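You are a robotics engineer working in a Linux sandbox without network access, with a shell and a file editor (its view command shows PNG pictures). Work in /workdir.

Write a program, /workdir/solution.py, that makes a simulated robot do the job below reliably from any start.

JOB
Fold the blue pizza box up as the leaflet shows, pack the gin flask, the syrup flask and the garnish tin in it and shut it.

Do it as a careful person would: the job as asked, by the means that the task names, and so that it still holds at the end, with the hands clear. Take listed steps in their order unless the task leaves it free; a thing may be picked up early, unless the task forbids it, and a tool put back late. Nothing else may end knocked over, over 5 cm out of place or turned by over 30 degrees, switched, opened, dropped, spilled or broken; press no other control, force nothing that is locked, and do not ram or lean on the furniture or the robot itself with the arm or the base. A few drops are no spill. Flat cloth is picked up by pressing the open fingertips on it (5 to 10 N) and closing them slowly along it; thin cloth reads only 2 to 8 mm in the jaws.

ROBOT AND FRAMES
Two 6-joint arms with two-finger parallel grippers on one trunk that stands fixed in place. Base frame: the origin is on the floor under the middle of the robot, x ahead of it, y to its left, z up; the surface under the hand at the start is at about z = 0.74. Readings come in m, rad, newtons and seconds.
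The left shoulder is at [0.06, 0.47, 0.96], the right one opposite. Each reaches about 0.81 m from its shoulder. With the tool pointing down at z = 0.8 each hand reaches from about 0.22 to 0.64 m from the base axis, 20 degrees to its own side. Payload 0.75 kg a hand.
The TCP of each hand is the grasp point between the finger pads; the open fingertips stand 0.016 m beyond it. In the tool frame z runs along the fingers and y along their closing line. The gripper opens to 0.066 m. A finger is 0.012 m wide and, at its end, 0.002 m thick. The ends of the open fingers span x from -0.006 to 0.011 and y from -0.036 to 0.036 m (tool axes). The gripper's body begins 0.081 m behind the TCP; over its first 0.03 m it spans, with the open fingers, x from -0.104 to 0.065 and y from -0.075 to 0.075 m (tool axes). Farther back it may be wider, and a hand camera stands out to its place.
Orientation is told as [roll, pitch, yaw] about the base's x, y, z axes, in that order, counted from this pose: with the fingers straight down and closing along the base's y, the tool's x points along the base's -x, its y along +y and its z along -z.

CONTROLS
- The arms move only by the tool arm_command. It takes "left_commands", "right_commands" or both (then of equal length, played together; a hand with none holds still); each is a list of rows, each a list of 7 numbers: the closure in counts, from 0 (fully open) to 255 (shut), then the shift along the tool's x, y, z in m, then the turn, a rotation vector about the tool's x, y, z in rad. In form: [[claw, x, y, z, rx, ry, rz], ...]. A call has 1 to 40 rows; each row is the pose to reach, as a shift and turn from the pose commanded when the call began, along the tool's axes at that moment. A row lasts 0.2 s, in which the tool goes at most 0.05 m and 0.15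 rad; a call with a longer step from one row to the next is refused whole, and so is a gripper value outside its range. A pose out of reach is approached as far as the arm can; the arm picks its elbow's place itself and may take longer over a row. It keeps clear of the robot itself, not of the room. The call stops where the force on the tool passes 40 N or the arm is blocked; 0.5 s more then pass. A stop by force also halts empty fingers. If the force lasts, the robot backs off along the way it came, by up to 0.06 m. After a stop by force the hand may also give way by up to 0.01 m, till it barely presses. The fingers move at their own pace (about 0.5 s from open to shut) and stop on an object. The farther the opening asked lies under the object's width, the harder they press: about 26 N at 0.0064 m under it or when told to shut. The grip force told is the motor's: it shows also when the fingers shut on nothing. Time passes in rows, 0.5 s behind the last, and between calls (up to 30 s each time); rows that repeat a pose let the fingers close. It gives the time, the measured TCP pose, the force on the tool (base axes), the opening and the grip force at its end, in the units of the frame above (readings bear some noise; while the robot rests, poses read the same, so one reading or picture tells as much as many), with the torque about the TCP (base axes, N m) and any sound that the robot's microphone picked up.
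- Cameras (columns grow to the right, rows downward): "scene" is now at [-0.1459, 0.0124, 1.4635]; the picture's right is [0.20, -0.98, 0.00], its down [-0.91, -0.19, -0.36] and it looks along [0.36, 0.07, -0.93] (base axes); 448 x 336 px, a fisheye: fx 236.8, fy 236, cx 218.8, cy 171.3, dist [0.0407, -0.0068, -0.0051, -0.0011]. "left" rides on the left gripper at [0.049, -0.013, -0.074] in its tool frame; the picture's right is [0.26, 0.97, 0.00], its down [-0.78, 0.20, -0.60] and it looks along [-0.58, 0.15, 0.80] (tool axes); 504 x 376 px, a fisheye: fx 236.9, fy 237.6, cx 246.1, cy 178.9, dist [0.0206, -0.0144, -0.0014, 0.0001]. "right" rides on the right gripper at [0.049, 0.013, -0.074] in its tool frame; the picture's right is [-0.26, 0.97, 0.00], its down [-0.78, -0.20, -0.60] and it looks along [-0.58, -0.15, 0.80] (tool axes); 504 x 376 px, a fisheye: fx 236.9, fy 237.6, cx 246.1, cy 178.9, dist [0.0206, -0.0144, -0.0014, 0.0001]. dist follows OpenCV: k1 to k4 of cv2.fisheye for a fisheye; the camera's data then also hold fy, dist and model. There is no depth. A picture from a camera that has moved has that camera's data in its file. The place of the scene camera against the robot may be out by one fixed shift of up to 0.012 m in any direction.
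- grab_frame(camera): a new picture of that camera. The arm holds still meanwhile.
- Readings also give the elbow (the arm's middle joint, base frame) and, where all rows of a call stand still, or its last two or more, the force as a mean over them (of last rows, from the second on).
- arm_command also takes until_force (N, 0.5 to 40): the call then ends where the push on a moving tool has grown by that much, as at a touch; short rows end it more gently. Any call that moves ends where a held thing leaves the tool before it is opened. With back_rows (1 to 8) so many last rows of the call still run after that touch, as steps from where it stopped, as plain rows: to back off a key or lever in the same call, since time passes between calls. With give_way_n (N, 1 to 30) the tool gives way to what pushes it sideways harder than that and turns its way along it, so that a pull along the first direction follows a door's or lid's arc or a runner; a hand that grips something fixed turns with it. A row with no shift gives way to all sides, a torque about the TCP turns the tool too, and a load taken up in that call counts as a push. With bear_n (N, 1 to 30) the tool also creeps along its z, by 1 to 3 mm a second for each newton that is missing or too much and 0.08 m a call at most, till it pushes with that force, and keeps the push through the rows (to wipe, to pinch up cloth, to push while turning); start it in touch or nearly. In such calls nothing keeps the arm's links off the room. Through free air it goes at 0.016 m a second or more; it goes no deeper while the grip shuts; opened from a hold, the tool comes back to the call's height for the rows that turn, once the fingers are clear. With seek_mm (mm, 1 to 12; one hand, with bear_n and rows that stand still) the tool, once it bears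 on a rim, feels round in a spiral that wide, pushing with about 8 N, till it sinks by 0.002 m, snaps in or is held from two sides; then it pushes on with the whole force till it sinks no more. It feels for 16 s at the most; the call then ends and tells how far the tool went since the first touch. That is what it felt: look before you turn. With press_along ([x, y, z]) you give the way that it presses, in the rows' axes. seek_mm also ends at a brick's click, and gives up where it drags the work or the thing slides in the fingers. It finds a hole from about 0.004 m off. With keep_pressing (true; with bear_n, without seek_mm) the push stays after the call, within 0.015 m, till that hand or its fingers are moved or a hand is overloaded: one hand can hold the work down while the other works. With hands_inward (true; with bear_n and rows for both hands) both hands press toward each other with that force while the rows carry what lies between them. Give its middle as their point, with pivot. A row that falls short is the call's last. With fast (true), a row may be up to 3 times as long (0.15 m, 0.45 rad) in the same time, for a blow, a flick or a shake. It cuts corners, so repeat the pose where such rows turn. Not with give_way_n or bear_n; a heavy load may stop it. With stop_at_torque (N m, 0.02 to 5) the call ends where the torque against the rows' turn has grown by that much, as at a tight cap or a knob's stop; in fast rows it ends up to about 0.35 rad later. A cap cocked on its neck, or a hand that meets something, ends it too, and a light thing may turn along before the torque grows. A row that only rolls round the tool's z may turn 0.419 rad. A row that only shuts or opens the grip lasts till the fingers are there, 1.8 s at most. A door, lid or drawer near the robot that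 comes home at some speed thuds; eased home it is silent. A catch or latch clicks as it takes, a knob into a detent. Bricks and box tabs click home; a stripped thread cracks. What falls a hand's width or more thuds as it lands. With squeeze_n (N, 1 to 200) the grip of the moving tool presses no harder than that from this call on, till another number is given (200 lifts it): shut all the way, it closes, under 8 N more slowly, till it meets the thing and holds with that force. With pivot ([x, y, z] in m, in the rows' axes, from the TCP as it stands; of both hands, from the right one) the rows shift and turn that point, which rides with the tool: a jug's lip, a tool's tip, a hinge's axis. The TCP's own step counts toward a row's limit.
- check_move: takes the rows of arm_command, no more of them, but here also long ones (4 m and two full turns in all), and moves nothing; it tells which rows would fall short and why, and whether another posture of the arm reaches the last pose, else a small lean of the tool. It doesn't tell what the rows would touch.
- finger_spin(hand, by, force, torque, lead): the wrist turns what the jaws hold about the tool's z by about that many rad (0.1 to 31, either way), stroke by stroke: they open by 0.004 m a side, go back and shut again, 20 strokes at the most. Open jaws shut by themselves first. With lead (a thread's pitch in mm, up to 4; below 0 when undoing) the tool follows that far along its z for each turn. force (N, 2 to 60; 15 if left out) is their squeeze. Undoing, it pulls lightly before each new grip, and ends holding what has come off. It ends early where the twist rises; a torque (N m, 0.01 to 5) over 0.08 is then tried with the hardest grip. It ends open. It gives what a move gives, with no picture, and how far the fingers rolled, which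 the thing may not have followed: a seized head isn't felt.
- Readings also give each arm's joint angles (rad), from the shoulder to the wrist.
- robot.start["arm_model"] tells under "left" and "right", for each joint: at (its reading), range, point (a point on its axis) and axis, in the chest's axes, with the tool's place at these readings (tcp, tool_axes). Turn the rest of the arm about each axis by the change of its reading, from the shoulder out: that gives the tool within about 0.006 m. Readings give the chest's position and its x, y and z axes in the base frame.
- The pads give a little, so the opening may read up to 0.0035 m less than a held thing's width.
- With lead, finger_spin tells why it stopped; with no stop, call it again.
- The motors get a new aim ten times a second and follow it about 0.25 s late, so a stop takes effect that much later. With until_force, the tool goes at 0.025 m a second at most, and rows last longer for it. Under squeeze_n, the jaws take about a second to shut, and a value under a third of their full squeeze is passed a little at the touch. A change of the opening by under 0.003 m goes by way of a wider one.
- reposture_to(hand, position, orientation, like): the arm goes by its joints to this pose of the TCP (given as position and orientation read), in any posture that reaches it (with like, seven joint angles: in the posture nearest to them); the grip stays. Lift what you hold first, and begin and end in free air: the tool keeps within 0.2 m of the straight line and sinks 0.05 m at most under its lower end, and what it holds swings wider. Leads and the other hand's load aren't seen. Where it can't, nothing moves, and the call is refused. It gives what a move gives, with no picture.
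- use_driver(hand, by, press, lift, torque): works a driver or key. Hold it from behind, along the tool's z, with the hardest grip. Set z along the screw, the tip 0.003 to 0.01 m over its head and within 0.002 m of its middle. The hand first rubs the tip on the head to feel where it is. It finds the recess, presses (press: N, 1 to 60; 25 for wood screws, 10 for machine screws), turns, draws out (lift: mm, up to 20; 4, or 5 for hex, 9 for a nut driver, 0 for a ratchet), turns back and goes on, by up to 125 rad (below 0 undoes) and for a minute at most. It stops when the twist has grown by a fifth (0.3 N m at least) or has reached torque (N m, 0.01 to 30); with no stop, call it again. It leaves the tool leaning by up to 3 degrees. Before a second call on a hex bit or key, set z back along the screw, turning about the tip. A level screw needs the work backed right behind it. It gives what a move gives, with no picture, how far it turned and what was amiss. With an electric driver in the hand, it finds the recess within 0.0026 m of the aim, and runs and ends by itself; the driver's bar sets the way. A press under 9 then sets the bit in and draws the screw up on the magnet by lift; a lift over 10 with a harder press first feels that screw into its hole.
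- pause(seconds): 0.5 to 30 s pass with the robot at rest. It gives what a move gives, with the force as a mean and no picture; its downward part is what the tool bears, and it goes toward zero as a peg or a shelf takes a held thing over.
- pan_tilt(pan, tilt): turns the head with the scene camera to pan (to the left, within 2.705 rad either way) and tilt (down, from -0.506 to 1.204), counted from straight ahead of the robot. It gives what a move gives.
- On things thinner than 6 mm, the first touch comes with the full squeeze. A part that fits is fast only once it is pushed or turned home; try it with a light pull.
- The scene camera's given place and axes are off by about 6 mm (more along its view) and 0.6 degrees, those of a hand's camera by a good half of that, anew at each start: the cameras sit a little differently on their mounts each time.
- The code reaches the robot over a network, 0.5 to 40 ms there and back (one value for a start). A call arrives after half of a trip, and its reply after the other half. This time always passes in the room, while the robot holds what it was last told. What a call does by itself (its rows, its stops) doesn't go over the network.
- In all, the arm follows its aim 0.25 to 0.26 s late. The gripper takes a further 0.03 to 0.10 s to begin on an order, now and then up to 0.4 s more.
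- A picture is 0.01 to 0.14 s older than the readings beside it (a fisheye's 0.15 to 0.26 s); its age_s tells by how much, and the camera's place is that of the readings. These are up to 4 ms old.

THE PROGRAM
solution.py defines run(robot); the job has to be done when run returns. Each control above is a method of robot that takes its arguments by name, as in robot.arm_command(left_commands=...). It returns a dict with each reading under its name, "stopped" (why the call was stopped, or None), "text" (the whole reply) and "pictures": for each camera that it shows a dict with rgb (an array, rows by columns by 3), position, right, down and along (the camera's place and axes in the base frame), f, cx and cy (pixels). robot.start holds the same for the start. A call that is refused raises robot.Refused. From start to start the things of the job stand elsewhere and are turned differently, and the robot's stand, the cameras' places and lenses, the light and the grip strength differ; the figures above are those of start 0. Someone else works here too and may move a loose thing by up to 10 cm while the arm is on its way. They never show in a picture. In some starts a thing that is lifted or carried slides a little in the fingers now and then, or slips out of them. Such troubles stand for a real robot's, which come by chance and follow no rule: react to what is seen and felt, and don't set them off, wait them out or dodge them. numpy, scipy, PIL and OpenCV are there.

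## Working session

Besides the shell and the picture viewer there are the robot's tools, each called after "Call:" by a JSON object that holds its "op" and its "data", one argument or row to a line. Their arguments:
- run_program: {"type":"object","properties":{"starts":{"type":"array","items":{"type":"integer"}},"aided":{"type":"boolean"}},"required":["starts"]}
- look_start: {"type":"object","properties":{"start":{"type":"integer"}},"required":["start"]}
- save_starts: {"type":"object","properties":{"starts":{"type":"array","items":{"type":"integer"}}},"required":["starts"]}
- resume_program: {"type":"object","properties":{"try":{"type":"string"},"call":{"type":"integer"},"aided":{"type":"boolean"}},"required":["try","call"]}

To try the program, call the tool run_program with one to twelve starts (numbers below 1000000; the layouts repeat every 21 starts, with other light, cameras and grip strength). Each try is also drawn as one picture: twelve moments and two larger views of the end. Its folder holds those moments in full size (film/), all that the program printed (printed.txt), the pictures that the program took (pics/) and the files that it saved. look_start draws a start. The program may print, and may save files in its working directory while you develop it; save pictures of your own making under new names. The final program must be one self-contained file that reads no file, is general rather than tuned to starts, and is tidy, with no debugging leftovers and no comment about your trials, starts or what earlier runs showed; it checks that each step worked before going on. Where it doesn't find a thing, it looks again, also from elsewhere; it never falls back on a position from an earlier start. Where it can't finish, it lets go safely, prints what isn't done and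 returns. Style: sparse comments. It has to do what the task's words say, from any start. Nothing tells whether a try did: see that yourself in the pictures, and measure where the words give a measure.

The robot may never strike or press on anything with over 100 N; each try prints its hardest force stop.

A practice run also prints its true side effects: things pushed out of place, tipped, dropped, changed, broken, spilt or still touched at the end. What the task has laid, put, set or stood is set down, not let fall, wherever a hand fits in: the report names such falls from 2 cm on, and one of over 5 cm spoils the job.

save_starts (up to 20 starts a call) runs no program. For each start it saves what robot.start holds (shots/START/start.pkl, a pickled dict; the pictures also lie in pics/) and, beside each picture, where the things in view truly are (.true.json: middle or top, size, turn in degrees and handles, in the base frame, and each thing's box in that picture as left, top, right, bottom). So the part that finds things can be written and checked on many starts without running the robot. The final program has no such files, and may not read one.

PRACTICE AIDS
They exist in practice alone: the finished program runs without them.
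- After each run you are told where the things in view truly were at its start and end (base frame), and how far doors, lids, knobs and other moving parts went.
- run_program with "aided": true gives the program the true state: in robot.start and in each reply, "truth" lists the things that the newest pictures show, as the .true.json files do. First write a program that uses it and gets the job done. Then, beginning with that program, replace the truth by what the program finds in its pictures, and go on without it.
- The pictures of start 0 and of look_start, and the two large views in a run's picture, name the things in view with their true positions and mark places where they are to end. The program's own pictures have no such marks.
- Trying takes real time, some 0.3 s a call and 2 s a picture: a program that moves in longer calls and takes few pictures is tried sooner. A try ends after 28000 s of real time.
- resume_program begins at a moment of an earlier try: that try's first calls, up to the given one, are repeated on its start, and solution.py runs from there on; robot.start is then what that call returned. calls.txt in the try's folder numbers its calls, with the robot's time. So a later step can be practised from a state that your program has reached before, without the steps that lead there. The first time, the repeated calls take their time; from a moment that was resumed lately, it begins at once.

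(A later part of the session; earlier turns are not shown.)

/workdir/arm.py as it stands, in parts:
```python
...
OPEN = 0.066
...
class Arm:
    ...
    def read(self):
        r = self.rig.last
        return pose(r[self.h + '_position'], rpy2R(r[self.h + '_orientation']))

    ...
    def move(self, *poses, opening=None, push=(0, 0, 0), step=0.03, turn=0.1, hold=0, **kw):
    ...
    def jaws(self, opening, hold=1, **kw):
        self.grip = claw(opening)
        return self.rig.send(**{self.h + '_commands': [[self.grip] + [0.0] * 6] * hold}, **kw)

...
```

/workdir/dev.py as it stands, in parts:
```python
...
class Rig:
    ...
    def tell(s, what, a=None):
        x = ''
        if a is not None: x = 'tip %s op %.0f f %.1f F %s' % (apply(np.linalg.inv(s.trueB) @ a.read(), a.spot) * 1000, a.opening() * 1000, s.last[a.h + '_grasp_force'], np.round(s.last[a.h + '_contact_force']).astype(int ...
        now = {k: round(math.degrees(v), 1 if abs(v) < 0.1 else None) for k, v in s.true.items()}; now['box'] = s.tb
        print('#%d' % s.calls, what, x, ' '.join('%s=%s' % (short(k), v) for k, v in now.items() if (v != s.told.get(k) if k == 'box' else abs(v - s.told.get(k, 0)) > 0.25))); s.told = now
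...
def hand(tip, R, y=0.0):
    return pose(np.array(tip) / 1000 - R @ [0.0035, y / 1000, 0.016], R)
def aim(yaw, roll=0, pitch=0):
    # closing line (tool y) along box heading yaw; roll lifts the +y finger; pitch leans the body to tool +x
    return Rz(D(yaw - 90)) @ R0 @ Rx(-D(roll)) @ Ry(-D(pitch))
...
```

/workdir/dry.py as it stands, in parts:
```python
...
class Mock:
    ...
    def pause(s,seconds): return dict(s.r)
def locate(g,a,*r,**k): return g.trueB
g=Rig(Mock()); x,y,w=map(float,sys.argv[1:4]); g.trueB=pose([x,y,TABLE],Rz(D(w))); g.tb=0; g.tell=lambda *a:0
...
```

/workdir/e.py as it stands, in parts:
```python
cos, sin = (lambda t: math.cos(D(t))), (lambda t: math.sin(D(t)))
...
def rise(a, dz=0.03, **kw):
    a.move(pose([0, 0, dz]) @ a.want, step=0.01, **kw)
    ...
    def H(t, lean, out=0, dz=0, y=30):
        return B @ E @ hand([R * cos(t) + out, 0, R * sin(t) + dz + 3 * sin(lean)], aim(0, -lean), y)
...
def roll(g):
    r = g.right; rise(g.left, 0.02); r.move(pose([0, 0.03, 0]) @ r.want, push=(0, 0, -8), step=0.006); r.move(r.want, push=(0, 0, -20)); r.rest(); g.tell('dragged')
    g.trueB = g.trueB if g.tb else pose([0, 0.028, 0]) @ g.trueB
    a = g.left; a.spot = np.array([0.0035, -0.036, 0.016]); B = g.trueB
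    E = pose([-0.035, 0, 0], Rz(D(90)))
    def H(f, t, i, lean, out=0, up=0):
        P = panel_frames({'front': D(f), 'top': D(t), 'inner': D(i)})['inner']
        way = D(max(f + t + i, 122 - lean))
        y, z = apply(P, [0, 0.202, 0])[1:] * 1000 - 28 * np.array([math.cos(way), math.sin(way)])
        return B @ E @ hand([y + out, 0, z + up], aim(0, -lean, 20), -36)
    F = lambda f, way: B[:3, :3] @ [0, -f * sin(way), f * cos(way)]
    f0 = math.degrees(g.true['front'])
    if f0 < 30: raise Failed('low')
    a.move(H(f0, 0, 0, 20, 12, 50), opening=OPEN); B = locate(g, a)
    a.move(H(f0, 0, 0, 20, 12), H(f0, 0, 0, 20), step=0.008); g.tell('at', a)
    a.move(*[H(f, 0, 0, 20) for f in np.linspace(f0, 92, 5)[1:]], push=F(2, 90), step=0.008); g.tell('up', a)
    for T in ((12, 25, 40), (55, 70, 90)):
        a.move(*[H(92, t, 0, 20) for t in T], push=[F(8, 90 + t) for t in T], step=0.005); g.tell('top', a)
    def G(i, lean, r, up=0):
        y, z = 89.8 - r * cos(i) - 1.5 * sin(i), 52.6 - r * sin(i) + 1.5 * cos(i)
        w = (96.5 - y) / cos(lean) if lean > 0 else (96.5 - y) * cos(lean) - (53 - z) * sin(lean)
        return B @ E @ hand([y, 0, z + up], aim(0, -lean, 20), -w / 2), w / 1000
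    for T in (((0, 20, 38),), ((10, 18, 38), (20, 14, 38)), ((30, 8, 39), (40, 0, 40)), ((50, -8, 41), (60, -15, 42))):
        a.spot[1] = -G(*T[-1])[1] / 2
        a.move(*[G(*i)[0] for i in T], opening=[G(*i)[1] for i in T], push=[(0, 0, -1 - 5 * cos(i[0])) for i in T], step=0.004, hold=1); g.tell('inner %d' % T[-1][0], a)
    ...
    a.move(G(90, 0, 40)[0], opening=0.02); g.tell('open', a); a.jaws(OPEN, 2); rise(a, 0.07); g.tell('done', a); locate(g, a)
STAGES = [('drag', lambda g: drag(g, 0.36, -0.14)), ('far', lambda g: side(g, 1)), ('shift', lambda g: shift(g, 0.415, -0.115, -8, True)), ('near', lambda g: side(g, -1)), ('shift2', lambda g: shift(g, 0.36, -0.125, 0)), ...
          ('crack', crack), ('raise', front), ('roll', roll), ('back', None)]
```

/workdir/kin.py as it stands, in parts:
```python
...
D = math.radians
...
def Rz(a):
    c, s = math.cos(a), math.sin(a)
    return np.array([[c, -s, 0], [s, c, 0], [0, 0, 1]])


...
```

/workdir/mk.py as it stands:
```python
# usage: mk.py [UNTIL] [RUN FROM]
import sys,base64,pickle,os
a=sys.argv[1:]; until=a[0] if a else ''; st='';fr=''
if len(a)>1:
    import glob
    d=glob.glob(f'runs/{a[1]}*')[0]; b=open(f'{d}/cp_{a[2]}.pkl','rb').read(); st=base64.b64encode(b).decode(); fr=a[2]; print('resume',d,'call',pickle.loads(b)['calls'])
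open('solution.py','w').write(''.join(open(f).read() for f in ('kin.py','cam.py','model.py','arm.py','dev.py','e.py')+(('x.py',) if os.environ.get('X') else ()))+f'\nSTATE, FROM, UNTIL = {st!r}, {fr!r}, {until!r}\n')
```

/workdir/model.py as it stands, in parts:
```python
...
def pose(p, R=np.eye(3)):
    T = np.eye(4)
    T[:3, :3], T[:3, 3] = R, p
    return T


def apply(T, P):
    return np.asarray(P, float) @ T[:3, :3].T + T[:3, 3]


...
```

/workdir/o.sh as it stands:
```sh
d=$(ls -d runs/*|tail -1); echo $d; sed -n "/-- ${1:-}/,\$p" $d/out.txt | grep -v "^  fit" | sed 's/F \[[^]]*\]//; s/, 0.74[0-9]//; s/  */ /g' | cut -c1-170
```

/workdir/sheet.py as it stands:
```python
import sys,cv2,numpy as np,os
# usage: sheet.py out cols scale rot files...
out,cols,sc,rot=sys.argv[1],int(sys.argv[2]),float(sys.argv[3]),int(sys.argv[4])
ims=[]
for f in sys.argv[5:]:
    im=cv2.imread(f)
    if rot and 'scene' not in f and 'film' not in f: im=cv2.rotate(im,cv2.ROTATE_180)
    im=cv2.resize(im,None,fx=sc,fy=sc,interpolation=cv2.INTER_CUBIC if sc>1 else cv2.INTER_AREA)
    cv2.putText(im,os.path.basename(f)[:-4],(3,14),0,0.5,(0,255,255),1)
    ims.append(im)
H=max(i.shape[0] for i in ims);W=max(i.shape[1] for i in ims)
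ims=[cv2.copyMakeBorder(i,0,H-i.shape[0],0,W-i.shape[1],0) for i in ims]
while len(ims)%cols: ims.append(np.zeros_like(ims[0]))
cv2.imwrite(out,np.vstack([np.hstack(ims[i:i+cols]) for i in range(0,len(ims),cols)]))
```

Call:
{"op": "resume_program", "data": {
  "try": "052_start12",
  "call": 202,
  "aided": true
}}

```text
start 12: the program ran to its end; ended at 458 s after 28 calls; force stops 0; side effects: kit is still touched; picture: runs/053_start12/film.png
truly, at the start (base frame, m): blue pizza box middle [0.321, -0.162, 0.741], turned 170.0 degrees; gin flask middle [0.354, 0.23, 0.751], turned 14.0 degrees; blue pizza box inside top [0.32, -0.164, 0.743], turned 170.0 degrees; syrup flask middle [0.596, 0.126, 0.751], turned 80.0 degrees; garnish tin middle [0.452, 0.112, 0.752], turned 22.0 degrees; blue pizza box front wall middle [0.342, -0.041, 0.741], turned to -0.0 degrees (shut 90.0, open 0.0); blue pizza box inner wall middle [0.352, 0.015, 0.741], turned to 0.0 degrees (shut 90.0, open 0.0); blue pizza box wall top middle [0.347, -0.013, 0.741], turned to -0.0 degrees (shut 90.0, open 0.0); blue pizza box left side middle [0.436, -0.182, 0.741], turned to 0.0 degrees (shut 90.0, open 0.0); blue pizza box right side middle [0.205, -0.142, 0.741], turned to -0.0 degrees (shut 90.0, open 0.0); blue pizza box left front ear middle [0.457, -0.062, 0.741], turned to -0.0 degrees (shut 90.0, open 0.0); blue pizza box right front ear middle [0.227, -0.021, 0.741], turned to -0.0 degrees (shut 90.0, open 0.0); blue pizza box back wall middle [0.299, -0.282, 0.741], turned to -0.0 degrees (shut 90.0, open 0.0); blue pizza box left back ear middle [0.415, -0.302, 0.741], turned to 0.0 degrees (shut 90.0, open 0.0); blue pizza box right back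 ear middle [0.184, -0.262, 0.741], turned to 0.0 degrees (shut 90.0, open 0.0); blue pizza box lid middle [0.279, -0.398, 0.741], turned to 0.0 degrees (shut 90.0, open 0.0)
truly, at the end (base frame, m): blue pizza box middle [0.36, -0.098, 0.741], turned -176.0 degrees; gin flask middle [0.354, 0.23, 0.751], turned 14.0 degrees; blue pizza box inside top [0.36, -0.1, 0.743], turned -176.0 degrees; syrup flask middle [0.596, 0.126, 0.751], turned 80.0 degrees; garnish tin middle [0.452, 0.115, 0.752], turned 20.0 degrees; blue pizza box inner wall middle [0.352, 0.006, 0.801], turned to 40.1 degrees (shut 90.0, open 0.0); blue pizza box wall top middle [0.35, 0.028, 0.785], turned to 56.6 degrees (shut 90.0, open 0.0); blue pizza box right front ear middle [0.29, -0.009, 0.767], turned to 87.5 degrees (shut 90.0, open 0.0); blue pizza box front wall middle [0.351, 0.014, 0.762], turned to 51.9 degrees (shut 90.0, open 0.0); blue pizza box right back ear middle [0.304, -0.198, 0.767], turned to 86.2 degrees (shut 90.0, open 0.0); blue pizza box back wall middle [0.369, -0.22, 0.742], turned to 0.1 degrees (shut 90.0, open 0.0); blue pizza box left back ear middle [0.43, -0.189, 0.767], turned to 84.7 degrees (shut 90.0, open 0.0); blue pizza box right side middle [0.269, -0.105, 0.767], turned to 90.1 degrees (shut 90.0, open 0.0); blue pizza box left side middle [0.451, -0.091, 0.767], turned to 90.2 degrees (shut 90.0, open 0.0); blue pizza box left front ear middle [0.414, 0.001, 0.767], turned to 87.5 degrees (shut 90.0, open 0.0); blue pizza box lid middle [0.379, -0.337, 0.742], turned to -0.2 degrees (shut 90.0, open 0.0)
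truly, parts that move: blue pizza box front wall turns from 90 (shut) to 0 (open) degrees: -0 at the start, -5.1 to 90.6 on the way, 51.9 at the end; blue pizza box inner wall turns from 90 (shut) to 0 (open) degrees: 0 at the start, 0 to 74.8 on the way, 40.1 at the end; blue pizza box wall top turns from 90 (shut) to 0 (open) degrees: -0 at the start, -0 to 98.1 on the way, 56.6 at the end; blue pizza box left side turns from 90 (shut) to 0 (open) degrees: 0 at the start, 0 to 159.3 on the way, 90.2 at the end; blue pizza box right side turns from 90 (shut) to 0 (open) degrees: -0 at the start, -0 to 157.7 on the way, 90.1 at the end; blue pizza box left front ear turns from 90 (shut) to 0 (open) degrees: -0 at the start, -72.7 to 139.4 on the way, 87.5 at the end; blue pizza box right front ear turns from 90 (shut) to 0 (open) degrees: -0 at the start, -68 to 144.9 on the way, 87.5 at the end; blue pizza box back wall turns from 90 (shut) to 0 (open) degrees: -0 at the start, -2.5 to 13.4 on the way, 0.1 at the end
```

```bash
cd /workdir && sh o.sh roll
```

```text
runs/053_start12
-- roll call 202 t 418
#206 dragged front=44 box=(0.363, -0.107, 5.0, 0)
#210 at tip [-33.4 178.5 49.8] op 66 f 0.1 box=(0.363, -0.106, 5.0, 0)
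#211 up tip [-35.3 98.9 83.6] op 66 f 0.1 front=82 inner=3.0 top=3.4 s+=88 e++=89 e-+=89
#212 top tip [-37.3 77.7 76.4] op 66 f 0.0 front=91 inner=10 top=16 e++=90 e-+=90
#213 top tip [-37.2 65.4 56.5] op 66 f 0.1 front=90 top=91 s+=89
#214 inner 0 tip [-32.9 54.8 50.6] op 48 f 0.0 front=88 inner=8 top=96 s+=90 s-=90 box=(0.362, -0.106, 5.0, 0)
#215 inner 20 tip [-31.9 53.2 43.3] op 44 f 0.4 front=90 inner=18 top=98
#216 inner 40 tip [-36.8 55.9 29. ] op 39 f 1.1 inner=40
#217 inner 60 tip [-36.6 64.5 18. ] op 38 f 1.4 inner=60
#218 grip tip [-36.7 61.3 18.3] op 30 f 12.5 inner=62 top=96 box=(0.361, -0.103, 5.0, 0)
#219 shear tip [-36.7 61.3 21.7] op 25 f 12.3 front=89 inner=63
#220 shear tip [-37.3 60.7 24.2] op 22 f 12.3 inner=64
#221 shear tip [-37.8 60.4 26.5] op 20 f 11.8 
#222 shear tip [-39.2 59.9 29.4] op 18 f 11.6 box=(0.361, -0.102, 5.0, 0)
#223 squeezed tip [-39. 60.2 29.5] op 18 f 32.8 inner=68 top=93
#224 seat tip [-36.3 61.4 26.9] op 18 f 32.7 front=90 inner=71 top=90
#225 seat tip [-34.2 62.5 25.4] op 21 f 33.0 inner=75 top=87 box=(0.36, -0.102, 5.0, 0)
#226 open tip [-36.6 59.3 21.6] op 21 f 5.4 front=89 inner=68 top=93 box=(0.36, -0.098, 5.0, 0)
#228 done tip [-35.5 65.1 80.3] op 66 f 0.2 front=52 inner=40 top=57 e++=88 e-+=88 box=(0.36, -0.098, 4.0, 0)
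-- back call 230 t 458
```

```bash
cd /workdir && for r in 047 049 050; do echo == $r; sed -n '/-- \(roll\|front\|raise\)/,$p' runs/$r*/out.txt | grep -v "^  fit" | sed 's/F \[[^]]*\]//; s/box=.*//; s/  */ /g' | cut -c1-140 | tail -24; done
```

```text
== 047
-- raise call 157 t 333
#164 press tip [-11.1 -20.6 4.1] op 66 f 0.1 
 dz -1.4
#173 load tip [-13.5 196.2 -1.5] op 62 f 5.3 
#174 6 tip [-13.3 195.6 7.9] op 61 f 4.3 front=3.6 inner=1.8 top=2.2
#175 12 tip [-12.5 193.4 21.3] op 61 f 3.5 front=6 inner=8 top=8 
#176 18 tip [-11.1 187.5 31.6] op 60 f 3.3 front=12 inner=9 top=10
#177 25 tip [-11.6 182.6 41.9] op 60 f 1.8 front=18
#178 45 tip [ -9.9 164.8 62.7] op 60 f 1.1 front=34 inner=10 top=11
#179 92 tip [-9.3 97.1 90.6] op 28 f 1.3 front=90 inner=6 top=7 s+=81 s-=82 e++=90 e-+=90
#182 rest front=45 inner=1.1 top=0.9 e++=80 e-+=82
-- roll call 182 t 376
#186 at tip [-11.7 173. 63.6] op 66 f 0.0 
#187 up tip [-10.2 95.3 96.3] op 66 f 0.1 front=85 inner=2.7 top=3.3 s+=80 s-=80 e-+=89
#188 top tip [-11.1 67. 84. ] op 66 f 0.0 front=93 inner=12 top=18 s+=79 e-+=109
#189 top tip [-10.5 50.2 59.1] op 66 f 0.0 front=92 inner=34 top=46 s+=81 s-=81 e-+=104
#190 inner tip [-10.2 52.5 48.5] op 66 f 0.0 front=91 inner=71 top=32 s+=83 s-=83 e-+=99
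#191 inner tip [-10.6 66.1 29.9] op 66 f 0.0 front=88 inner=101 top=46 s+=86 s-=86 e-+=89 
#192 centred tip [-8.2 78.4 17. ] op 40 f 0.8 front=89 inner=103 top=43 
#193 squeezed tip [-8.3 86.9 16.1] op 8 f 32.8 front=91 inner=122 top=57 s+=88 s-=88 e-+=90 
#195 done tip [-13.3 81.8 80.9] op 40 f 0.0 front=53 inner=63 top=26 s+=84 s-=84 e-+=83
-- back call 197 t 398
== 049
#202 11 +2 tip [-13. 195. 17.7] op 62 f 5.8 front=3.4 inner=7 top=7 
#203 18 +0 tip [-12.5 192.3 26.5] op 61 f 4.5 front=4.8 inner=11 top=11
#204 30 +0 tip [-11.7 182.7 44.8] op 61 f 3.6 front=11 inner=14 top=18
#205 45 +0 tip [-14. 160.7 62.5] op 60 f 0.1 front=-0.0 inner=-1.6 top=7
#215 load dz -1.1 tip [-12.4 194.9 -1.7] op 62 f 7.6 top=6 
#216 1 +2 tip [-12.1 194.7 2.4] op 62 f 5.7 inner=0.0 top=9
#217 5 +1 tip [-12.6 192.9 11.3] op 61 f 4.3 inner=4.0 top=15
#218 11 +2 tip [-12.7 185.6 25.9] op 60 f 2.2 front=7 inner=7 top=20
#219 18 +6 tip [-14.2 179.8 34.1] op 60 f 0.8 front=13 top=19
#220 30 +3 tip [-14. 172.7 49.6] op 60 f 0.5 front=22 top=20 e-+=-15
#221 45 +2 tip [-13.9 159.9 64.9] op 60 f 0.7 front=33 s+=87 e-+=-16 
#222 92 tip [-11.5 96.8 91.2] op 29 f 1.6 front=79 inner=10 top=26 s+=84 s-=81 e++=88 e-+=-32
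#225 rest front=43 inner=1.3 top=11 e++=81 e-+=-20 e--=-26
-- roll call 225 t 413
#229 at tip [-16.1 165.7 64.4] op 66 f 0.0 
#230 up tip [-14.8 86.4 98.8] op 66 f 0.0 front=78 inner=8 top=22 s+=83 e++=88 e-+=-33 e+-=80
#231 top tip [-14.8 58.1 85.4] op 66 f 0.0 front=82 inner=13 top=46 s-=80 
#232 top tip [-14. 45.1 53.4] op 66 f 0.2 front=80 top=85 s+=88 s-=81 e++=89
#233 inner tip [-14.6 47.2 40.8] op 66 f 0.2 inner=33 top=82 s+=90 
#234 inner tip [-16.4 57.4 25.3] op 66 f 0.2 front=85 inner=90 top=51 s-=83 e-+=-43 
#235 centred tip [-15.8 74.5 17.5] op 40 f 0.5 front=86 inner=77 top=65 s-=84 e-+=-51 
#236 squeezed tip [-14.3 86.3 17.2] op 8 f 33.4 front=90 inner=110 top=70 s-=85 e++=90 e-+=-65 
#238 done tip [-22.8 78.8 81.9] op 40 f 0.1 inner=109
-- back call 240 t 434
== 050
-- roll call 182 t 376
#186 at tip [-12. 173. 63.9] op 66 f 0.0 
#187 up tip [-10. 95.9 96.4] op 66 f 0.1 front=85 inner=2.7 top=3.3 s+=80 s-=80 e-+=88
#188 top tip [-11.3 66.6 84.8] op 66 f 0.1 front=93 inner=13 top=18 s+=79 e-+=107
#189 top tip [-11.9 50. 58.3] op 66 f 0.0 front=92 inner=40 top=44 s+=81 s-=81 e-+=103
#190 inner 0 tip [-12.3 54.4 50.7] op 46 f 0.8 front=91 inner=48 top=49 s+=84 s-=84 e-+=102
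#191 inner 20 tip [-11.6 52.2 46.7] op 44 f 0.0 inner=57 top=46 e-+=101
#192 inner 40 tip [-13. 57.5 27.2] op 38 f 1.3 front=88 inner=80 top=55 s+=86 s-=86 e-+=89
#193 inner 60 tip [-12.8 66.7 19.3] op 28 f 0.9 front=89 inner=100 top=54
 STOP 194 stopped in row 3 (left hand): the held thing left the tool; the commanded pose is now the measured one
#194 inner 80 tip [-13.4 76.6 13.9] op 15 f 1.3 front=90 inner=115 top=56 s+=88 s-=88 e-+=90 
#195 inner 90 tip [-12. 81.8 15.9] op 9 f 11.3 inner=120 top=59 back=0.9 
#196 squeezed tip [-12.9 82.5 15.9] op 9 f 11.4 top=60 
 STOP 198 stopped in row 7 (left hand): the force on the tool passed its limit at 40 N (the readings are from after the stop); the commanded
#198 done tip [-13.9 68.6 55.2] op 43 f 2.8 front=81 inner=89 top=35 s+=87 s-=87 e-+=89 back=4.5 e+-=71 e--=67 lid=1.0 
-- back call 200 t 408
```

```bash
cd /workdir && python3 - <<'E'
s=open('e.py').read()
a=s.index("    for T in ((12, 25, 40), (55, 70, 90)):")
b=s.index("STAGES = [")
s=s[:a]+'''    for T in (((92, 12), (92, 25), (90, 40)), ((86, 58), (82, 76), (79, 95))):
        a.move(*[H(f, t, 0, 20) for f, t in T], push=[F(8, 95 + t) for f, t in T], step=0.005); g.tell('top', a)
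    def G(i, lean, r, out=96.5):
        y, z = 90.2 - r * cos(i) - 1.5 * sin(i), 52.6 - r * sin(i) + 1.5 * cos(i)
        w = (out - y) / cos(lean) if lean > 0 else (out - y) * cos(lean) - (53 - z) * sin(lean)
        return B @ E @ hand([y, 0, z], aim(0, -lean, 20), -w / 2), w / 1000
    for T in (((5, 20, 20, 108),), ((15, 18, 24, 107), (25, 16, 26, 106)), ((35, 14, 28, 105), (45, 12, 30, 103)), ((55, 9, 33, 101), (62, 7, 35, 99))):
        a.spot[1] = -G(*T[-1])[1] / 2
        a.move(*[G(*i)[0] for i in T], opening=[G(*i)[1] for i in T], push=[F(6, 185 + i[0]) for i in T], step=0.004, hold=1); g.tell('inner %d' % T[-1][0], a)
    g.pause(6); g.tell('held', a)
    for i in ((72, 5, 37), (82, 3, 38), (90, 2, 38)):
        a.spot[1] = -G(*i)[1] / 2
        a.move(G(*i)[0], opening=G(*i)[1] - 0.002, step=0.004, hold=1); g.tell('inner %d' % i[0], a)
    a.jaws(0, 4); g.tell('squeezed', a)
    for lean in (-6, -15):
        a.move(G(90, lean, 40)[0], push=(0, 0, -12), turn=0.04, step=0.003); g.tell('seat', a)
    g.pause(5)
    a.move(G(90, 0, 40)[0], opening=0.02); g.tell('open', a); a.jaws(OPEN, 2); rise(a, 0.07); g.tell('done', a); locate(g, a)
'''+s[b:]
open('e.py','w').write(s)
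E
python3 dry.py 0.36 -0.125 5 roll; python3 mk.py back 052 roll
```

```text
roll ok 
   left 0.565 [ 0.91  0.23  0.93 -0.83  0.24  0.91] [1.23 1.02 2.15 0.   1.52 1.97]
   right 0.384 [0.66 0.61 1.96 1.15 0.53 1.13] [0.66 0.61 1.96 1.15 0.53 1.13]
resume runs/052_start12 call 202
```

Call:
{"op": "resume_program", "data": {
  "try": "052_start12",
  "call": 202,
  "aided": true
}}

```text
start 12: the program ran to its end; ended at 465 s after 28 calls; force stops 0; side effects: kit is still touched; picture: runs/054_start12/film.png
truly, at the start (base frame, m): blue pizza box middle [0.321, -0.162, 0.741], turned 170.0 degrees; gin flask middle [0.354, 0.23, 0.751], turned 14.0 degrees; blue pizza box inside top [0.32, -0.164, 0.743], turned 170.0 degrees; syrup flask middle [0.596, 0.126, 0.751], turned 80.0 degrees; garnish tin middle [0.452, 0.112, 0.752], turned 22.0 degrees; blue pizza box front wall middle [0.342, -0.041, 0.741], turned to -0.0 degrees (shut 90.0, open 0.0); blue pizza box inner wall middle [0.352, 0.015, 0.741], turned to 0.0 degrees (shut 90.0, open 0.0); blue pizza box wall top middle [0.347, -0.013, 0.741], turned to -0.0 degrees (shut 90.0, open 0.0); blue pizza box left side middle [0.436, -0.182, 0.741], turned to 0.0 degrees (shut 90.0, open 0.0); blue pizza box right side middle [0.205, -0.142, 0.741], turned to -0.0 degrees (shut 90.0, open 0.0); blue pizza box left front ear middle [0.457, -0.062, 0.741], turned to -0.0 degrees (shut 90.0, open 0.0); blue pizza box right front ear middle [0.227, -0.021, 0.741], turned to -0.0 degrees (shut 90.0, open 0.0); blue pizza box back wall middle [0.299, -0.282, 0.741], turned to -0.0 degrees (shut 90.0, open 0.0); blue pizza box left back ear middle [0.415, -0.302, 0.741], turned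 to 0.0 degrees (shut 90.0, open 0.0); blue pizza box right back ear middle [0.184, -0.262, 0.741], turned to 0.0 degrees (shut 90.0, open 0.0); blue pizza box lid middle [0.279, -0.398, 0.741], turned to 0.0 degrees (shut 90.0, open 0.0)
truly, at the end (base frame, m): blue pizza box middle [0.362, -0.106, 0.741], turned -175.0 degrees; gin flask middle [0.354, 0.23, 0.751], turned 14.0 degrees; blue pizza box inside top [0.362, -0.108, 0.743], turned -175.0 degrees; syrup flask middle [0.596, 0.126, 0.751], turned 80.0 degrees; garnish tin middle [0.452, 0.115, 0.752], turned 20.0 degrees; blue pizza box inner wall middle [0.353, -0.002, 0.802], turned to 37.4 degrees (shut 90.0, open 0.0); blue pizza box wall top middle [0.35, 0.02, 0.785], turned to 57.9 degrees (shut 90.0, open 0.0); blue pizza box right front ear middle [0.292, -0.018, 0.767], turned to 88.0 degrees (shut 90.0, open 0.0); blue pizza box right back ear middle [0.309, -0.207, 0.767], turned to 86.3 degrees (shut 90.0, open 0.0); blue pizza box back wall middle [0.373, -0.228, 0.742], turned to 0.1 degrees (shut 90.0, open 0.0); blue pizza box left back ear middle [0.434, -0.196, 0.767], turned to 84.8 degrees (shut 90.0, open 0.0); blue pizza box front wall middle [0.352, 0.006, 0.762], turned to 52.2 degrees (shut 90.0, open 0.0); blue pizza box right side middle [0.271, -0.115, 0.767], turned to 90.8 degrees (shut 90.0, open 0.0); blue pizza box left side middle [0.453, -0.098, 0.767], turned to 90.1 degrees (shut 90.0, open 0.0); blue pizza box left front ear middle [0.415, -0.006, 0.767], turned to 87.5 degrees (shut 90.0, open 0.0); blue pizza box lid middle [0.384, -0.345, 0.742], turned to -0.1 degrees (shut 90.0, open 0.0)
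truly, parts that move: blue pizza box front wall turns from 90 (shut) to 0 (open) degrees: -0 at the start, -0 to 90.6 on the way, 52.2 at the end; blue pizza box inner wall turns from 90 (shut) to 0 (open) degrees: 0 at the start, 0 to 68.9 on the way, 37.4 at the end; blue pizza box wall top turns from 90 (shut) to 0 (open) degrees: -0 at the start, -0 to 98.7 on the way, 57.9 at the end; blue pizza box left side turns from 90 (shut) to 0 (open) degrees: 0 at the start, 0 to 90.2 on the way, 90.1 at the end; blue pizza box right side turns from 90 (shut) to 0 (open) degrees: -0 at the start, -0 to 91 on the way, 90.8 at the end; blue pizza box left front ear turns from 90 (shut) to 0 (open) degrees: -0 at the start, -0 to 92.2 on the way, 87.5 at the end; blue pizza box right front ear turns from 90 (shut) to 0 (open) degrees: -0 at the start, -0 to 92.3 on the way, 88 at the end; blue pizza box back wall turns from 90 (shut) to 0 (open) degrees: -0 at the start, -0 to 0.1 on the way, 0.1 at the end
```

```bash
cd /workdir && sh o.sh roll
```

```text
runs/054_start12
-- roll call 202 t 418
#206 dragged front=44 box=(0.363, -0.107, 5.0, 0)
#210 at tip [-35.9 166.3 52.3] op 66 f 0.0 front=45
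#211 up tip [-38.6 88.4 88.3] op 66 f 0.0 front=88 inner=2.9 top=3.5 s+=88 e++=89 e-+=89
#212 top tip [-38.4 68.8 83.1] op 66 f 0.1 front=90 inner=12 top=26 e++=90 e-+=90
#213 top tip [-39. 69.5 61.2] op 66 f 0.1 front=84 inner=10 top=82 e++=89 e-+=89
#214 inner 5 tip [-37.9 61. 54.9] op 40 f 0.0 front=90 inner=6 top=91 s+=90 s-=91 e++=90 e-+=90 box=(0.363, -0.106, 5.0, 0)
#215 inner 25 tip [-37. 56. 48.8] op 42 f 0.0 inner=10 top=98
#216 inner 45 tip [-36.4 55.9 41.7] op 37 f 1.4 inner=22 top=99
#217 inner 62 tip [-34.3 60.5 34.3] op 27 f 2.1 inner=40 box=(0.362, -0.106, 5.0, 0)
#218 held tip [-34.6 60. 33.5] op 27 f 2.6 inner=42 top=98
#219 inner 72 tip [-33.6 68.5 31. ] op 19 f 11.3 inner=58 box=(0.362, -0.107, 5.0, 0)
#220 inner 82 tip [-33.2 71.7 30.3] op 18 f 33.0 inner=60
#221 inner 90 tip [-34.2 74.6 29.9] op 18 f 33.0 box=(0.363, -0.107, 5.0, 0)
#222 squeezed tip [-33.2 74.5 29.9] op 18 f 32.5 box=(0.362, -0.107, 5.0, 0)
#223 seat tip [-31.8 74.5 28.2] op 20 f 33.6 top=97
#224 seat tip [-31. 76. 28.8] op 22 f 33.3 inner=62 top=96
#226 open tip [-35.1 74. 24.4] op 20 f 4.3 front=89 inner=69 top=92 box=(0.362, -0.106, 5.0, 0)
#228 done tip [-37.6 75.4 87.3] op 66 f 0.1 front=52 inner=37 top=58 e++=88 e-+=88
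-- back call 230 t 465
```

```bash
cd /workdir && python3 - <<'E'
s=open('e.py').read()
a=s.index("    for T in (((92, 12), (92, 25), (90, 40))")
b=s.index("STAGES = [")
s=s[:a]+'''    for T in ((12, 25, 40), (55, 70, 90)):
        a.move(*[H(92, t, 0, 20) for t in T], push=[F(8, 90 + t) for t in T], step=0.005); g.tell('top', a)
    def G(y, z, lean):
        w = (98 - y) / cos(lean)
        return B @ E @ hand([y - 3, 0, z], aim(0, -lean, 10), -w / 2), w / 1000
    for T in (((60, 52, 20), (60, 44, 17)), ((61, 35, 13), (62, 25, 8)), ((63, 15, 3), (64, 3, 0))):
        a.spot[1] = -G(*T[-1])[1] / 2
        a.move(*[G(*i)[0] for i in T], opening=[G(*i)[1] for i in T], push=(0, 0, -12), step=0.004, hold=1); g.tell('down %d' % T[-1][1], a)
    a.move(G(64, 3, 0)[0], push=(0, 0, -2)); g.tell('eased', a)
    for y in (72, 80, 88):
        a.spot[1] = -G(y, 4, 0)[1] / 2
        a.move(G(y, 5, 0)[0], opening=G(y, 4, 0)[1] - 0.006 * (y > 75), step=0.003, hold=2); g.tell('in %d' % y, a)
    a.jaws(0, 4); g.tell('squeezed', a)
    g.pause(3)
    a.move(G(91, 8, 0)[0], opening=0.03, hold=1); g.tell('open', a); a.jaws(OPEN, 2); rise(a, 0.09); g.tell('done', a); locate(g, a)
'''+s[b:]
s=s.replace("hand([y + out, 0, z + up], aim(0, -lean, 20), -36)","hand([y + out, 0, z + up], aim(0, -lean, 10), -36)")
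s=s.replace("E = pose([-0.035, 0, 0], Rz(D(90)))","E = pose([-0.02, 0, 0], Rz(D(90)))")
open('e.py','w').write(s)
E
python3 dry.py 0.36 -0.125 5 roll; python3 mk.py back 052 roll
```

```text
roll ok 
   left 0.549 [ 0.9   0.27  1.07 -0.19  0.31  0.91] [1.12 0.95 2.05 0.11 1.52 1.29]
   right 0.384 [0.66 0.61 1.96 1.15 0.53 1.13] [0.66 0.61 1.96 1.15 0.53 1.13]
resume runs/052_start12 call 202
```

Call:
{"op": "resume_program", "data": {
  "try": "052_start12",
  "call": 202,
  "aided": true
}}

```text
start 12: the program ran to its end; ended at 457 s after 26 calls; force stops 0; side effects: none; picture: runs/055_start12/film.png
truly, at the start (base frame, m): blue pizza box middle [0.321, -0.162, 0.741], turned 170.0 degrees; gin flask middle [0.354, 0.23, 0.751], turned 14.0 degrees; blue pizza box inside top [0.32, -0.164, 0.743], turned 170.0 degrees; syrup flask middle [0.596, 0.126, 0.751], turned 80.0 degrees; garnish tin middle [0.452, 0.112, 0.752], turned 22.0 degrees; blue pizza box front wall middle [0.342, -0.041, 0.741], turned to -0.0 degrees (shut 90.0, open 0.0); blue pizza box inner wall middle [0.352, 0.015, 0.741], turned to 0.0 degrees (shut 90.0, open 0.0); blue pizza box wall top middle [0.347, -0.013, 0.741], turned to -0.0 degrees (shut 90.0, open 0.0); blue pizza box left side middle [0.436, -0.182, 0.741], turned to 0.0 degrees (shut 90.0, open 0.0); blue pizza box right side middle [0.205, -0.142, 0.741], turned to -0.0 degrees (shut 90.0, open 0.0); blue pizza box left front ear middle [0.457, -0.062, 0.741], turned to -0.0 degrees (shut 90.0, open 0.0); blue pizza box right front ear middle [0.227, -0.021, 0.741], turned to -0.0 degrees (shut 90.0, open 0.0); blue pizza box back wall middle [0.299, -0.282, 0.741], turned to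 -0.0 degrees (shut 90.0, open 0.0); blue pizza box left back ear middle [0.415, -0.302, 0.741], turned to 0.0 degrees (shut 90.0, open 0.0); blue pizza box right back ear middle [0.184, -0.262, 0.741], turned to 0.0 degrees (shut 90.0, open 0.0); blue pizza box lid middle [0.279, -0.398, 0.741], turned to 0.0 degrees (shut 90.0, open 0.0)
truly, at the end (base frame, m): blue pizza box middle [0.363, -0.107, 0.741], turned -176.0 degrees; gin flask middle [0.354, 0.23, 0.751], turned 14.0 degrees; blue pizza box inside top [0.363, -0.108, 0.743], turned -176.0 degrees; syrup flask middle [0.596, 0.126, 0.751], turned 80.0 degrees; garnish tin middle [0.452, 0.115, 0.752], turned 20.0 degrees; blue pizza box inner wall middle [0.355, -0.004, 0.793], turned to 73.0 degrees (shut 90.0, open 0.0); blue pizza box wall top middle [0.353, 0.021, 0.785], turned to 44.6 degrees (shut 90.0, open 0.0); blue pizza box right back ear middle [0.308, -0.208, 0.766], turned to 82.3 degrees (shut 90.0, open 0.0); blue pizza box left back ear middle [0.433, -0.199, 0.767], turned to 81.9 degrees (shut 90.0, open 0.0); blue pizza box back wall middle [0.372, -0.229, 0.741], turned to 0.0 degrees (shut 90.0, open 0.0); blue pizza box right side middle [0.272, -0.114, 0.767], turned to 91.3 degrees (shut 90.0, open 0.0); blue pizza box left side middle [0.454, -0.1, 0.767], turned to 90.4 degrees (shut 90.0, open 0.0); blue pizza box front wall middle [0.354, 0.006, 0.762], turned to 51.9 degrees (shut 90.0, open 0.0); blue pizza box right front ear middle [0.294, -0.018, 0.766], turned to 88.4 degrees (shut 90.0, open 0.0); blue pizza box left front ear middle [0.417, -0.008, 0.767], turned to 87.7 degrees (shut 90.0, open 0.0); blue pizza box lid middle [0.381, -0.345, 0.741], turned to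 -0.0 degrees (shut 90.0, open 0.0)
truly, parts that move: blue pizza box front wall turns from 90 (shut) to 0 (open) degrees: -0 at the start, -0 to 90.5 on the way, 51.9 at the end; blue pizza box inner wall turns from 90 (shut) to 0 (open) degrees: 0 at the start, 0 to 125.7 on the way, 73 at the end; blue pizza box wall top turns from 90 (shut) to 0 (open) degrees: -0 at the start, -0 to 97.6 on the way, 44.6 at the end; blue pizza box left side turns from 90 (shut) to 0 (open) degrees: 0 at the start, 0 to 90.5 on the way, 90.4 at the end; blue pizza box right side turns from 90 (shut) to 0 (open) degrees: -0 at the start, -0 to 91.3 on the way, 91.3 at the end; blue pizza box left front ear turns from 90 (shut) to 0 (open) degrees: -0 at the start, -0 to 90.1 on the way, 87.7 at the end; blue pizza box right front ear turns from 90 (shut) to 0 (open) degrees: -0 at the start, -0 to 91.9 on the way, 88.4 at the end; blue pizza box back wall turns from 90 (shut) to 0 (open) degrees: -0 at the start, -0.2 to 1.3 on the way, 0 at the end
```

```bash
cd /workdir && sh o.sh roll; grep fit $(ls -d runs/*|tail -1)/out.txt
```

```text
runs/055_start12
-- roll call 202 t 418
#206 dragged front=44 box=(0.363, -0.107, 5.0, 0)
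#210 at tip [-15.8 171.9 51.5] op 66 f 0.0 box=(0.363, -0.106, 5.0, 0)
#211 up tip [-16.7 92.3 85.9] op 66 f 0.0 front=86 inner=2.8 top=3.4 s+=88 e++=89 e-+=89
#212 top tip [-16.9 70. 80.7] op 66 f 0.0 front=90 inner=12 top=25 e++=90 e-+=90
#213 top tip [-17.3 61.4 55. ] op 66 f 0.1 front=87 inner=11 top=87 s+=89 e++=89 e-+=89
#214 down 44 tip [-16.1 55. 40.1] op 40 f 0.7 front=88 inner=20 top=97 s+=90 s-=91 e++=90 e-+=92
#215 down 25 tip [-18.6 56.7 18.3] op 36 f 1.0 inner=47 top=98 e-+=90
#216 down 3 tip [-19.5 56.1 2. ] op 34 f 31.5 front=89 inner=53 top=97 box=(0.362, -0.106, 5.0, 0)
 STOP 217 stopped in row 1 (left hand): the held thing left the tool; the commanded pose is now the measured one
#218 eased tip [-19.1 55. 3. ] op 36 f 16.7 front=86 inner=68 top=75 e++=89 back=-0.2 box=(0.364, -0.106, 5.0, 0)
#219 in 72 tip [-18.3 63.1 3.7] op 28 f 13.5 front=88 inner=99 top=55 e++=90 back=0.2 box=(0.362, -0.105, 4.0, 0)
#220 in 80 tip [-19. 68.1 3.5] op 24 f 28.7 front=89 inner=121 top=37 box=(0.361, -0.103, 4.0, 1)
#221 in 88 tip [-19.6 73.1 3.3] op 24 f 28.3 inner=123 top=35 box=(0.361, -0.101, 4.0, 1)
#222 squeezed tip [-19.2 73.3 3.5] op 24 f 28.3 inner=124 top=34
#224 open tip [-19.2 69.3 9.6] op 31 f 7.7 front=87 inner=106 top=44 back=1.3 e+-=82 e--=82 box=(0.362, -0.096, 4.0, 1)
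#226 done tip [-19.3 79.2 104.3] op 66 f 0.1 front=52 inner=73 top=45 e++=88 e-+=88 back=0.0 box=(0.363, -0.107, 4.0, 0)
-- back call 228 t 457
  fit 209 35 corr [ 2.  -5.8  0.4] [-0.7 -0.1  0.6]
  fit 228 69 corr [ 0.7 -5.7 -0.3] [-0.6 -0.9  3.1]
```

```bash
cd /workdir && python3 - <<'E'
s=open('e.py').read()
a=s.index("    for T in (((60, 52, 20)")
b=s.index("STAGES = [")
s=s[:a]+'''    tip = lambda: apply(np.linalg.inv(B) @ a.read(), a.spot)[2] * 1000
    for y, z, lean in ((60, 46, 20), (63, 34, 14), (67, 22, 7), (71, 14, 0)):
        T, w = G(y, z, lean); a.spot[1] = -w / 2
        a.move(T, opening=w, push=(0, 0, -11), step=0.003); g.tell('down %d' % z, a)
    for k in range(5):
        if tip() < 9.5: break
        z -= min(4, tip() - 7.5); a.move(G(y, z, 0)[0], push=(0, 0, -11), step=0.001, hold=1); g.tell('more', a)
    z = tip()
    for y in (77, 83, 89):
        T, w = G(y, z, 0); a.spot[1] = -w / 2
        a.move(T, opening=w - 0.005 - 0.004 * (y > 85), push=(0, 0, -5), step=0.003, hold=2); g.tell('in %d' % y, a)
    a.move(G(y, z - 3, 0)[0], push=(0, 0, -15), hold=1); g.tell('pushed', a)
    a.move(G(y, z - 3, -8)[0], push=(0, 0, -15), turn=0.04); g.tell('seat', a)
    g.pause(3)
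    a.move(G(91, 8, 0)[0], opening=0.03, hold=1); g.tell('open', a); a.jaws(OPEN, 2); rise(a, 0.09); g.tell('done', a); locate(g, a)
'''+s[b:]
open('e.py','w').write(s)
E
python3 dry.py 0.36 -0.125 5 roll; python3 mk.py back 052 roll
```

```text
roll ok 
   left 0.565 [ 0.9   0.27  0.94 -0.22  0.31  0.91] [1.13 1.02 2.05 0.11 1.52 1.29]
   right 0.384 [0.66 0.61 1.96 1.15 0.53 1.13] [0.66 0.61 1.96 1.15 0.53 1.13]
resume runs/052_start12 call 202
```

Call:
{"op": "resume_program", "data": {
  "try": "052_start12",
  "call": 202,
  "aided": true
}}

```text
start 12: the program ran to its end; ended at 463 s after 29 calls; force stops 0; side effects: none; picture: runs/056_start12/film.png
truly, at the start (base frame, m): blue pizza box middle [0.321, -0.162, 0.741], turned 170.0 degrees; gin flask middle [0.354, 0.23, 0.751], turned 14.0 degrees; blue pizza box inside top [0.32, -0.164, 0.743], turned 170.0 degrees; syrup flask middle [0.596, 0.126, 0.751], turned 80.0 degrees; garnish tin middle [0.452, 0.112, 0.752], turned 22.0 degrees; blue pizza box front wall middle [0.342, -0.041, 0.741], turned to -0.0 degrees (shut 90.0, open 0.0); blue pizza box inner wall middle [0.352, 0.015, 0.741], turned to 0.0 degrees (shut 90.0, open 0.0); blue pizza box wall top middle [0.347, -0.013, 0.741], turned to -0.0 degrees (shut 90.0, open 0.0); blue pizza box left side middle [0.436, -0.182, 0.741], turned to 0.0 degrees (shut 90.0, open 0.0); blue pizza box right side middle [0.205, -0.142, 0.741], turned to -0.0 degrees (shut 90.0, open 0.0); blue pizza box left front ear middle [0.457, -0.062, 0.741], turned to -0.0 degrees (shut 90.0, open 0.0); blue pizza box right front ear middle [0.227, -0.021, 0.741], turned to -0.0 degrees (shut 90.0, open 0.0); blue pizza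 box back wall middle [0.299, -0.282, 0.741], turned to -0.0 degrees (shut 90.0, open 0.0); blue pizza box left back ear middle [0.415, -0.302, 0.741], turned to 0.0 degrees (shut 90.0, open 0.0); blue pizza box right back ear middle [0.184, -0.262, 0.741], turned to 0.0 degrees (shut 90.0, open 0.0); blue pizza box lid middle [0.279, -0.398, 0.741], turned to 0.0 degrees (shut 90.0, open 0.0)
truly, at the end (base frame, m): blue pizza box middle [0.359, -0.108, 0.741], turned -177.0 degrees; gin flask middle [0.354, 0.23, 0.751], turned 14.0 degrees; blue pizza box inside top [0.359, -0.11, 0.743], turned -177.0 degrees; syrup flask middle [0.596, 0.126, 0.751], turned 80.0 degrees; garnish tin middle [0.452, 0.115, 0.752], turned 20.0 degrees; blue pizza box wall top middle [0.355, -0.015, 0.793], turned to 79.4 degrees (shut 90.0, open 0.0); blue pizza box left back ear middle [0.426, -0.201, 0.767], turned to 84.3 degrees (shut 90.0, open 0.0); blue pizza box back wall middle [0.364, -0.23, 0.741], turned to 0.0 degrees (shut 90.0, open 0.0); blue pizza box right back ear middle [0.301, -0.206, 0.766], turned to 85.9 degrees (shut 90.0, open 0.0); blue pizza box left side middle [0.45, -0.104, 0.767], turned to 90.8 degrees (shut 90.0, open 0.0); blue pizza box inner wall middle [0.355, -0.019, 0.769], turned to 99.7 degrees (shut 90.0, open 0.0); blue pizza box right side middle [0.268, -0.112, 0.767], turned to 91.5 degrees (shut 90.0, open 0.0); blue pizza box front wall middle [0.355, -0.011, 0.767], turned to 89.6 degrees (shut 90.0, open 0.0); blue pizza box left front ear middle [0.417, -0.012, 0.767], turned to 89.6 degrees (shut 90.0, open 0.0); blue pizza box lid middle [0.37, -0.347, 0.741], turned to -0.0 degrees (shut 90.0, open 0.0); blue pizza box left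 lid wing middle [0.477, -0.346, 0.742], turned to 0.1 degrees (shut 90.0, open 0.0)
truly, parts that move: blue pizza box front wall turns from 90 (shut) to 0 (open) degrees: -0 at the start, -0 to 90.5 on the way, 89.6 at the end; blue pizza box inner wall turns from 90 (shut) to 0 (open) degrees: 0 at the start, 0 to 109.6 on the way, 99.7 at the end; blue pizza box wall top turns from 90 (shut) to 0 (open) degrees: -0 at the start, -0 to 97.8 on the way, 79.4 at the end; blue pizza box left side turns from 90 (shut) to 0 (open) degrees: 0 at the start, 0 to 90.8 on the way, 90.8 at the end; blue pizza box right side turns from 90 (shut) to 0 (open) degrees: -0 at the start, -0 to 91.5 on the way, 91.5 at the end; blue pizza box left front ear turns from 90 (shut) to 0 (open) degrees: -0 at the start, -0 to 90.1 on the way, 89.6 at the end; blue pizza box right front ear turns from 90 (shut) to 0 (open) degrees: -0 at the start, -0 to 93 on the way, 89.6 at the end; blue pizza box back wall turns from 90 (shut) to 0 (open) degrees: -0 at the start, -0.1 to 0.5 on the way, 0 at the end
```

```bash
cd /workdir && sh o.sh roll; grep fit $(ls -d runs/*|tail -1)/out.txt
```

```text
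runs/056_start12
-- roll call 202 t 418
#206 dragged front=44 box=(0.363, -0.107, 5.0, 0)
#210 at tip [-15.6 172. 51.2] op 66 f 0.0 
#211 up tip [-16.9 93.6 85.7] op 66 f 0.0 front=86 inner=2.9 top=3.4 s+=88 e++=89 e-+=89
#212 top tip [-17.3 71.3 80.9] op 66 f 0.0 front=90 inner=12 top=24 e++=90 e-+=90
#213 top tip [-17.6 61.6 55.3] op 66 f 0.0 front=88 inner=11 top=86 s+=89 e++=89 e-+=89
#214 down 46 tip [-15.1 55.6 42.7] op 40 f 0.9 front=89 inner=17 top=97 s+=91 s-=91 e++=90 e-+=93 box=(0.362, -0.106, 5.0, 0)
#215 down 34 tip [-16.6 56.6 30.3] op 36 f 1.4 inner=35 top=98 s-=92 e-+=91
 STOP 216 stopped in row 4 (left hand): the held thing left the tool; the commanded pose is now the measured one
#217 down 22 tip [-18.3 59.6 17.2] op 32 f 1.6 inner=52 top=97 e-+=90 box=(0.362, -0.105, 5.0, 0)
#218 down 14 tip [-15.9 64.4 14.6] op 25 f 4.0 inner=61 box=(0.361, -0.106, 5.0, 0)
#219 more tip [-16.3 62. 12.5] op 30 f 1.1 inner=56 e+-=84 box=(0.361, -0.107, 4.0, 0)
#220 more tip [-15.4 62.9 10.6] op 27 f 0.8 inner=62 top=96 box=(0.36, -0.11, 3.0, 0)
#221 in 77 tip [-16.7 70. 10.6] op 18 f 14.1 inner=89 top=79 back=0.5 box=(0.36, -0.108, 3.0, 0)
#222 in 83 tip [-16. 76.2 11. ] op 11 f 6.6 front=90 inner=107 top=70
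#223 in 89 tip [-16.4 80.7 9.9] op 8 f 23.3 inner=110 back=-0.1 box=(0.359, -0.106, 3.0, 0)
#224 pushed tip [-16.2 80.9 9.6] op 8 f 23.3 inner=109 top=71
 TEXT 225 heard: click, click
#225 seat tip [-16.5 81.3 8.3] op 10 f 26.4 inner=101 top=79 box=(0.36, -0.108, 2.0, 0)
#227 open tip [-16.7 80.4 16.8] op 30 f 0.0 inner=100 box=(0.359, -0.108, 3.0, 0)
#229 done tip [-16.1 80. 108.6] op 66 f 0.1 
-- back call 231 t 463
  fit 209 34 corr [ 1.7 -4.8  0.3] [-0.7 -0.1  0.6]
  fit 231 60 corr [ 3.6 -5.8  0. ] [-0.6 -0.7  1.9]
```

```bash
cd /workdir; ls pics runs/00[1-4]*/pics | head -60; ls v
```

```text
pics:

runs/002_start6/pics:
000_left.json
000_left.png
000_right.json
000_right.png
000_scene.json
000_scene.png

runs/003_start0/pics:
000_left.json
000_left.png
000_right.json
000_right.png
000_scene.json
000_scene.png
002_right.json
002_right.png
004_right.json
004_right.png
006_right.json
006_right.png
009_right.json
009_right.png
011_right.json
011_right.png
015_left.json
015_left.png
016_right.json
016_right.png
018_scene.json
018_scene.png
020_left.json
020_left.png
021_scene.json
021_scene.png

runs/004_start0/pics:
000_left.json
000_left.png
000_right.json
000_right.png
000_scene.json
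000_scene.png
002_right.json
002_right.png
004_right.json
004_right.png
006_right.json
006_right.png
008_right.json
008_right.png
011_right.json
011_right.png
013_right.json
013_right.png
016_right.json
016_right.png
019_right.json
a.png
b.png
ortho.png
```

```bash
cd /workdir && python3 sheet.py v/a.png 4 0.6 1 runs/004_start0/pics/0{02,04,06,08,11,13,16,19}_right.png; ls runs/004_start0/pics/*.png | wc -l; ls runs/004_start0/pics/*.png | tail -12
```

```text
20
runs/004_start0/pics/013_right.png
runs/004_start0/pics/016_right.png
runs/004_start0/pics/019_right.png
runs/004_start0/pics/021_right.png
runs/004_start0/pics/023_right.png
runs/004_start0/pics/026_right.png
runs/004_start0/pics/028_right.png
runs/004_start0/pics/030_right.png
runs/004_start0/pics/035_left.png
runs/004_start0/pics/038_left.png
runs/004_start0/pics/041_left.png
runs/004_start0/pics/042_right.png
```

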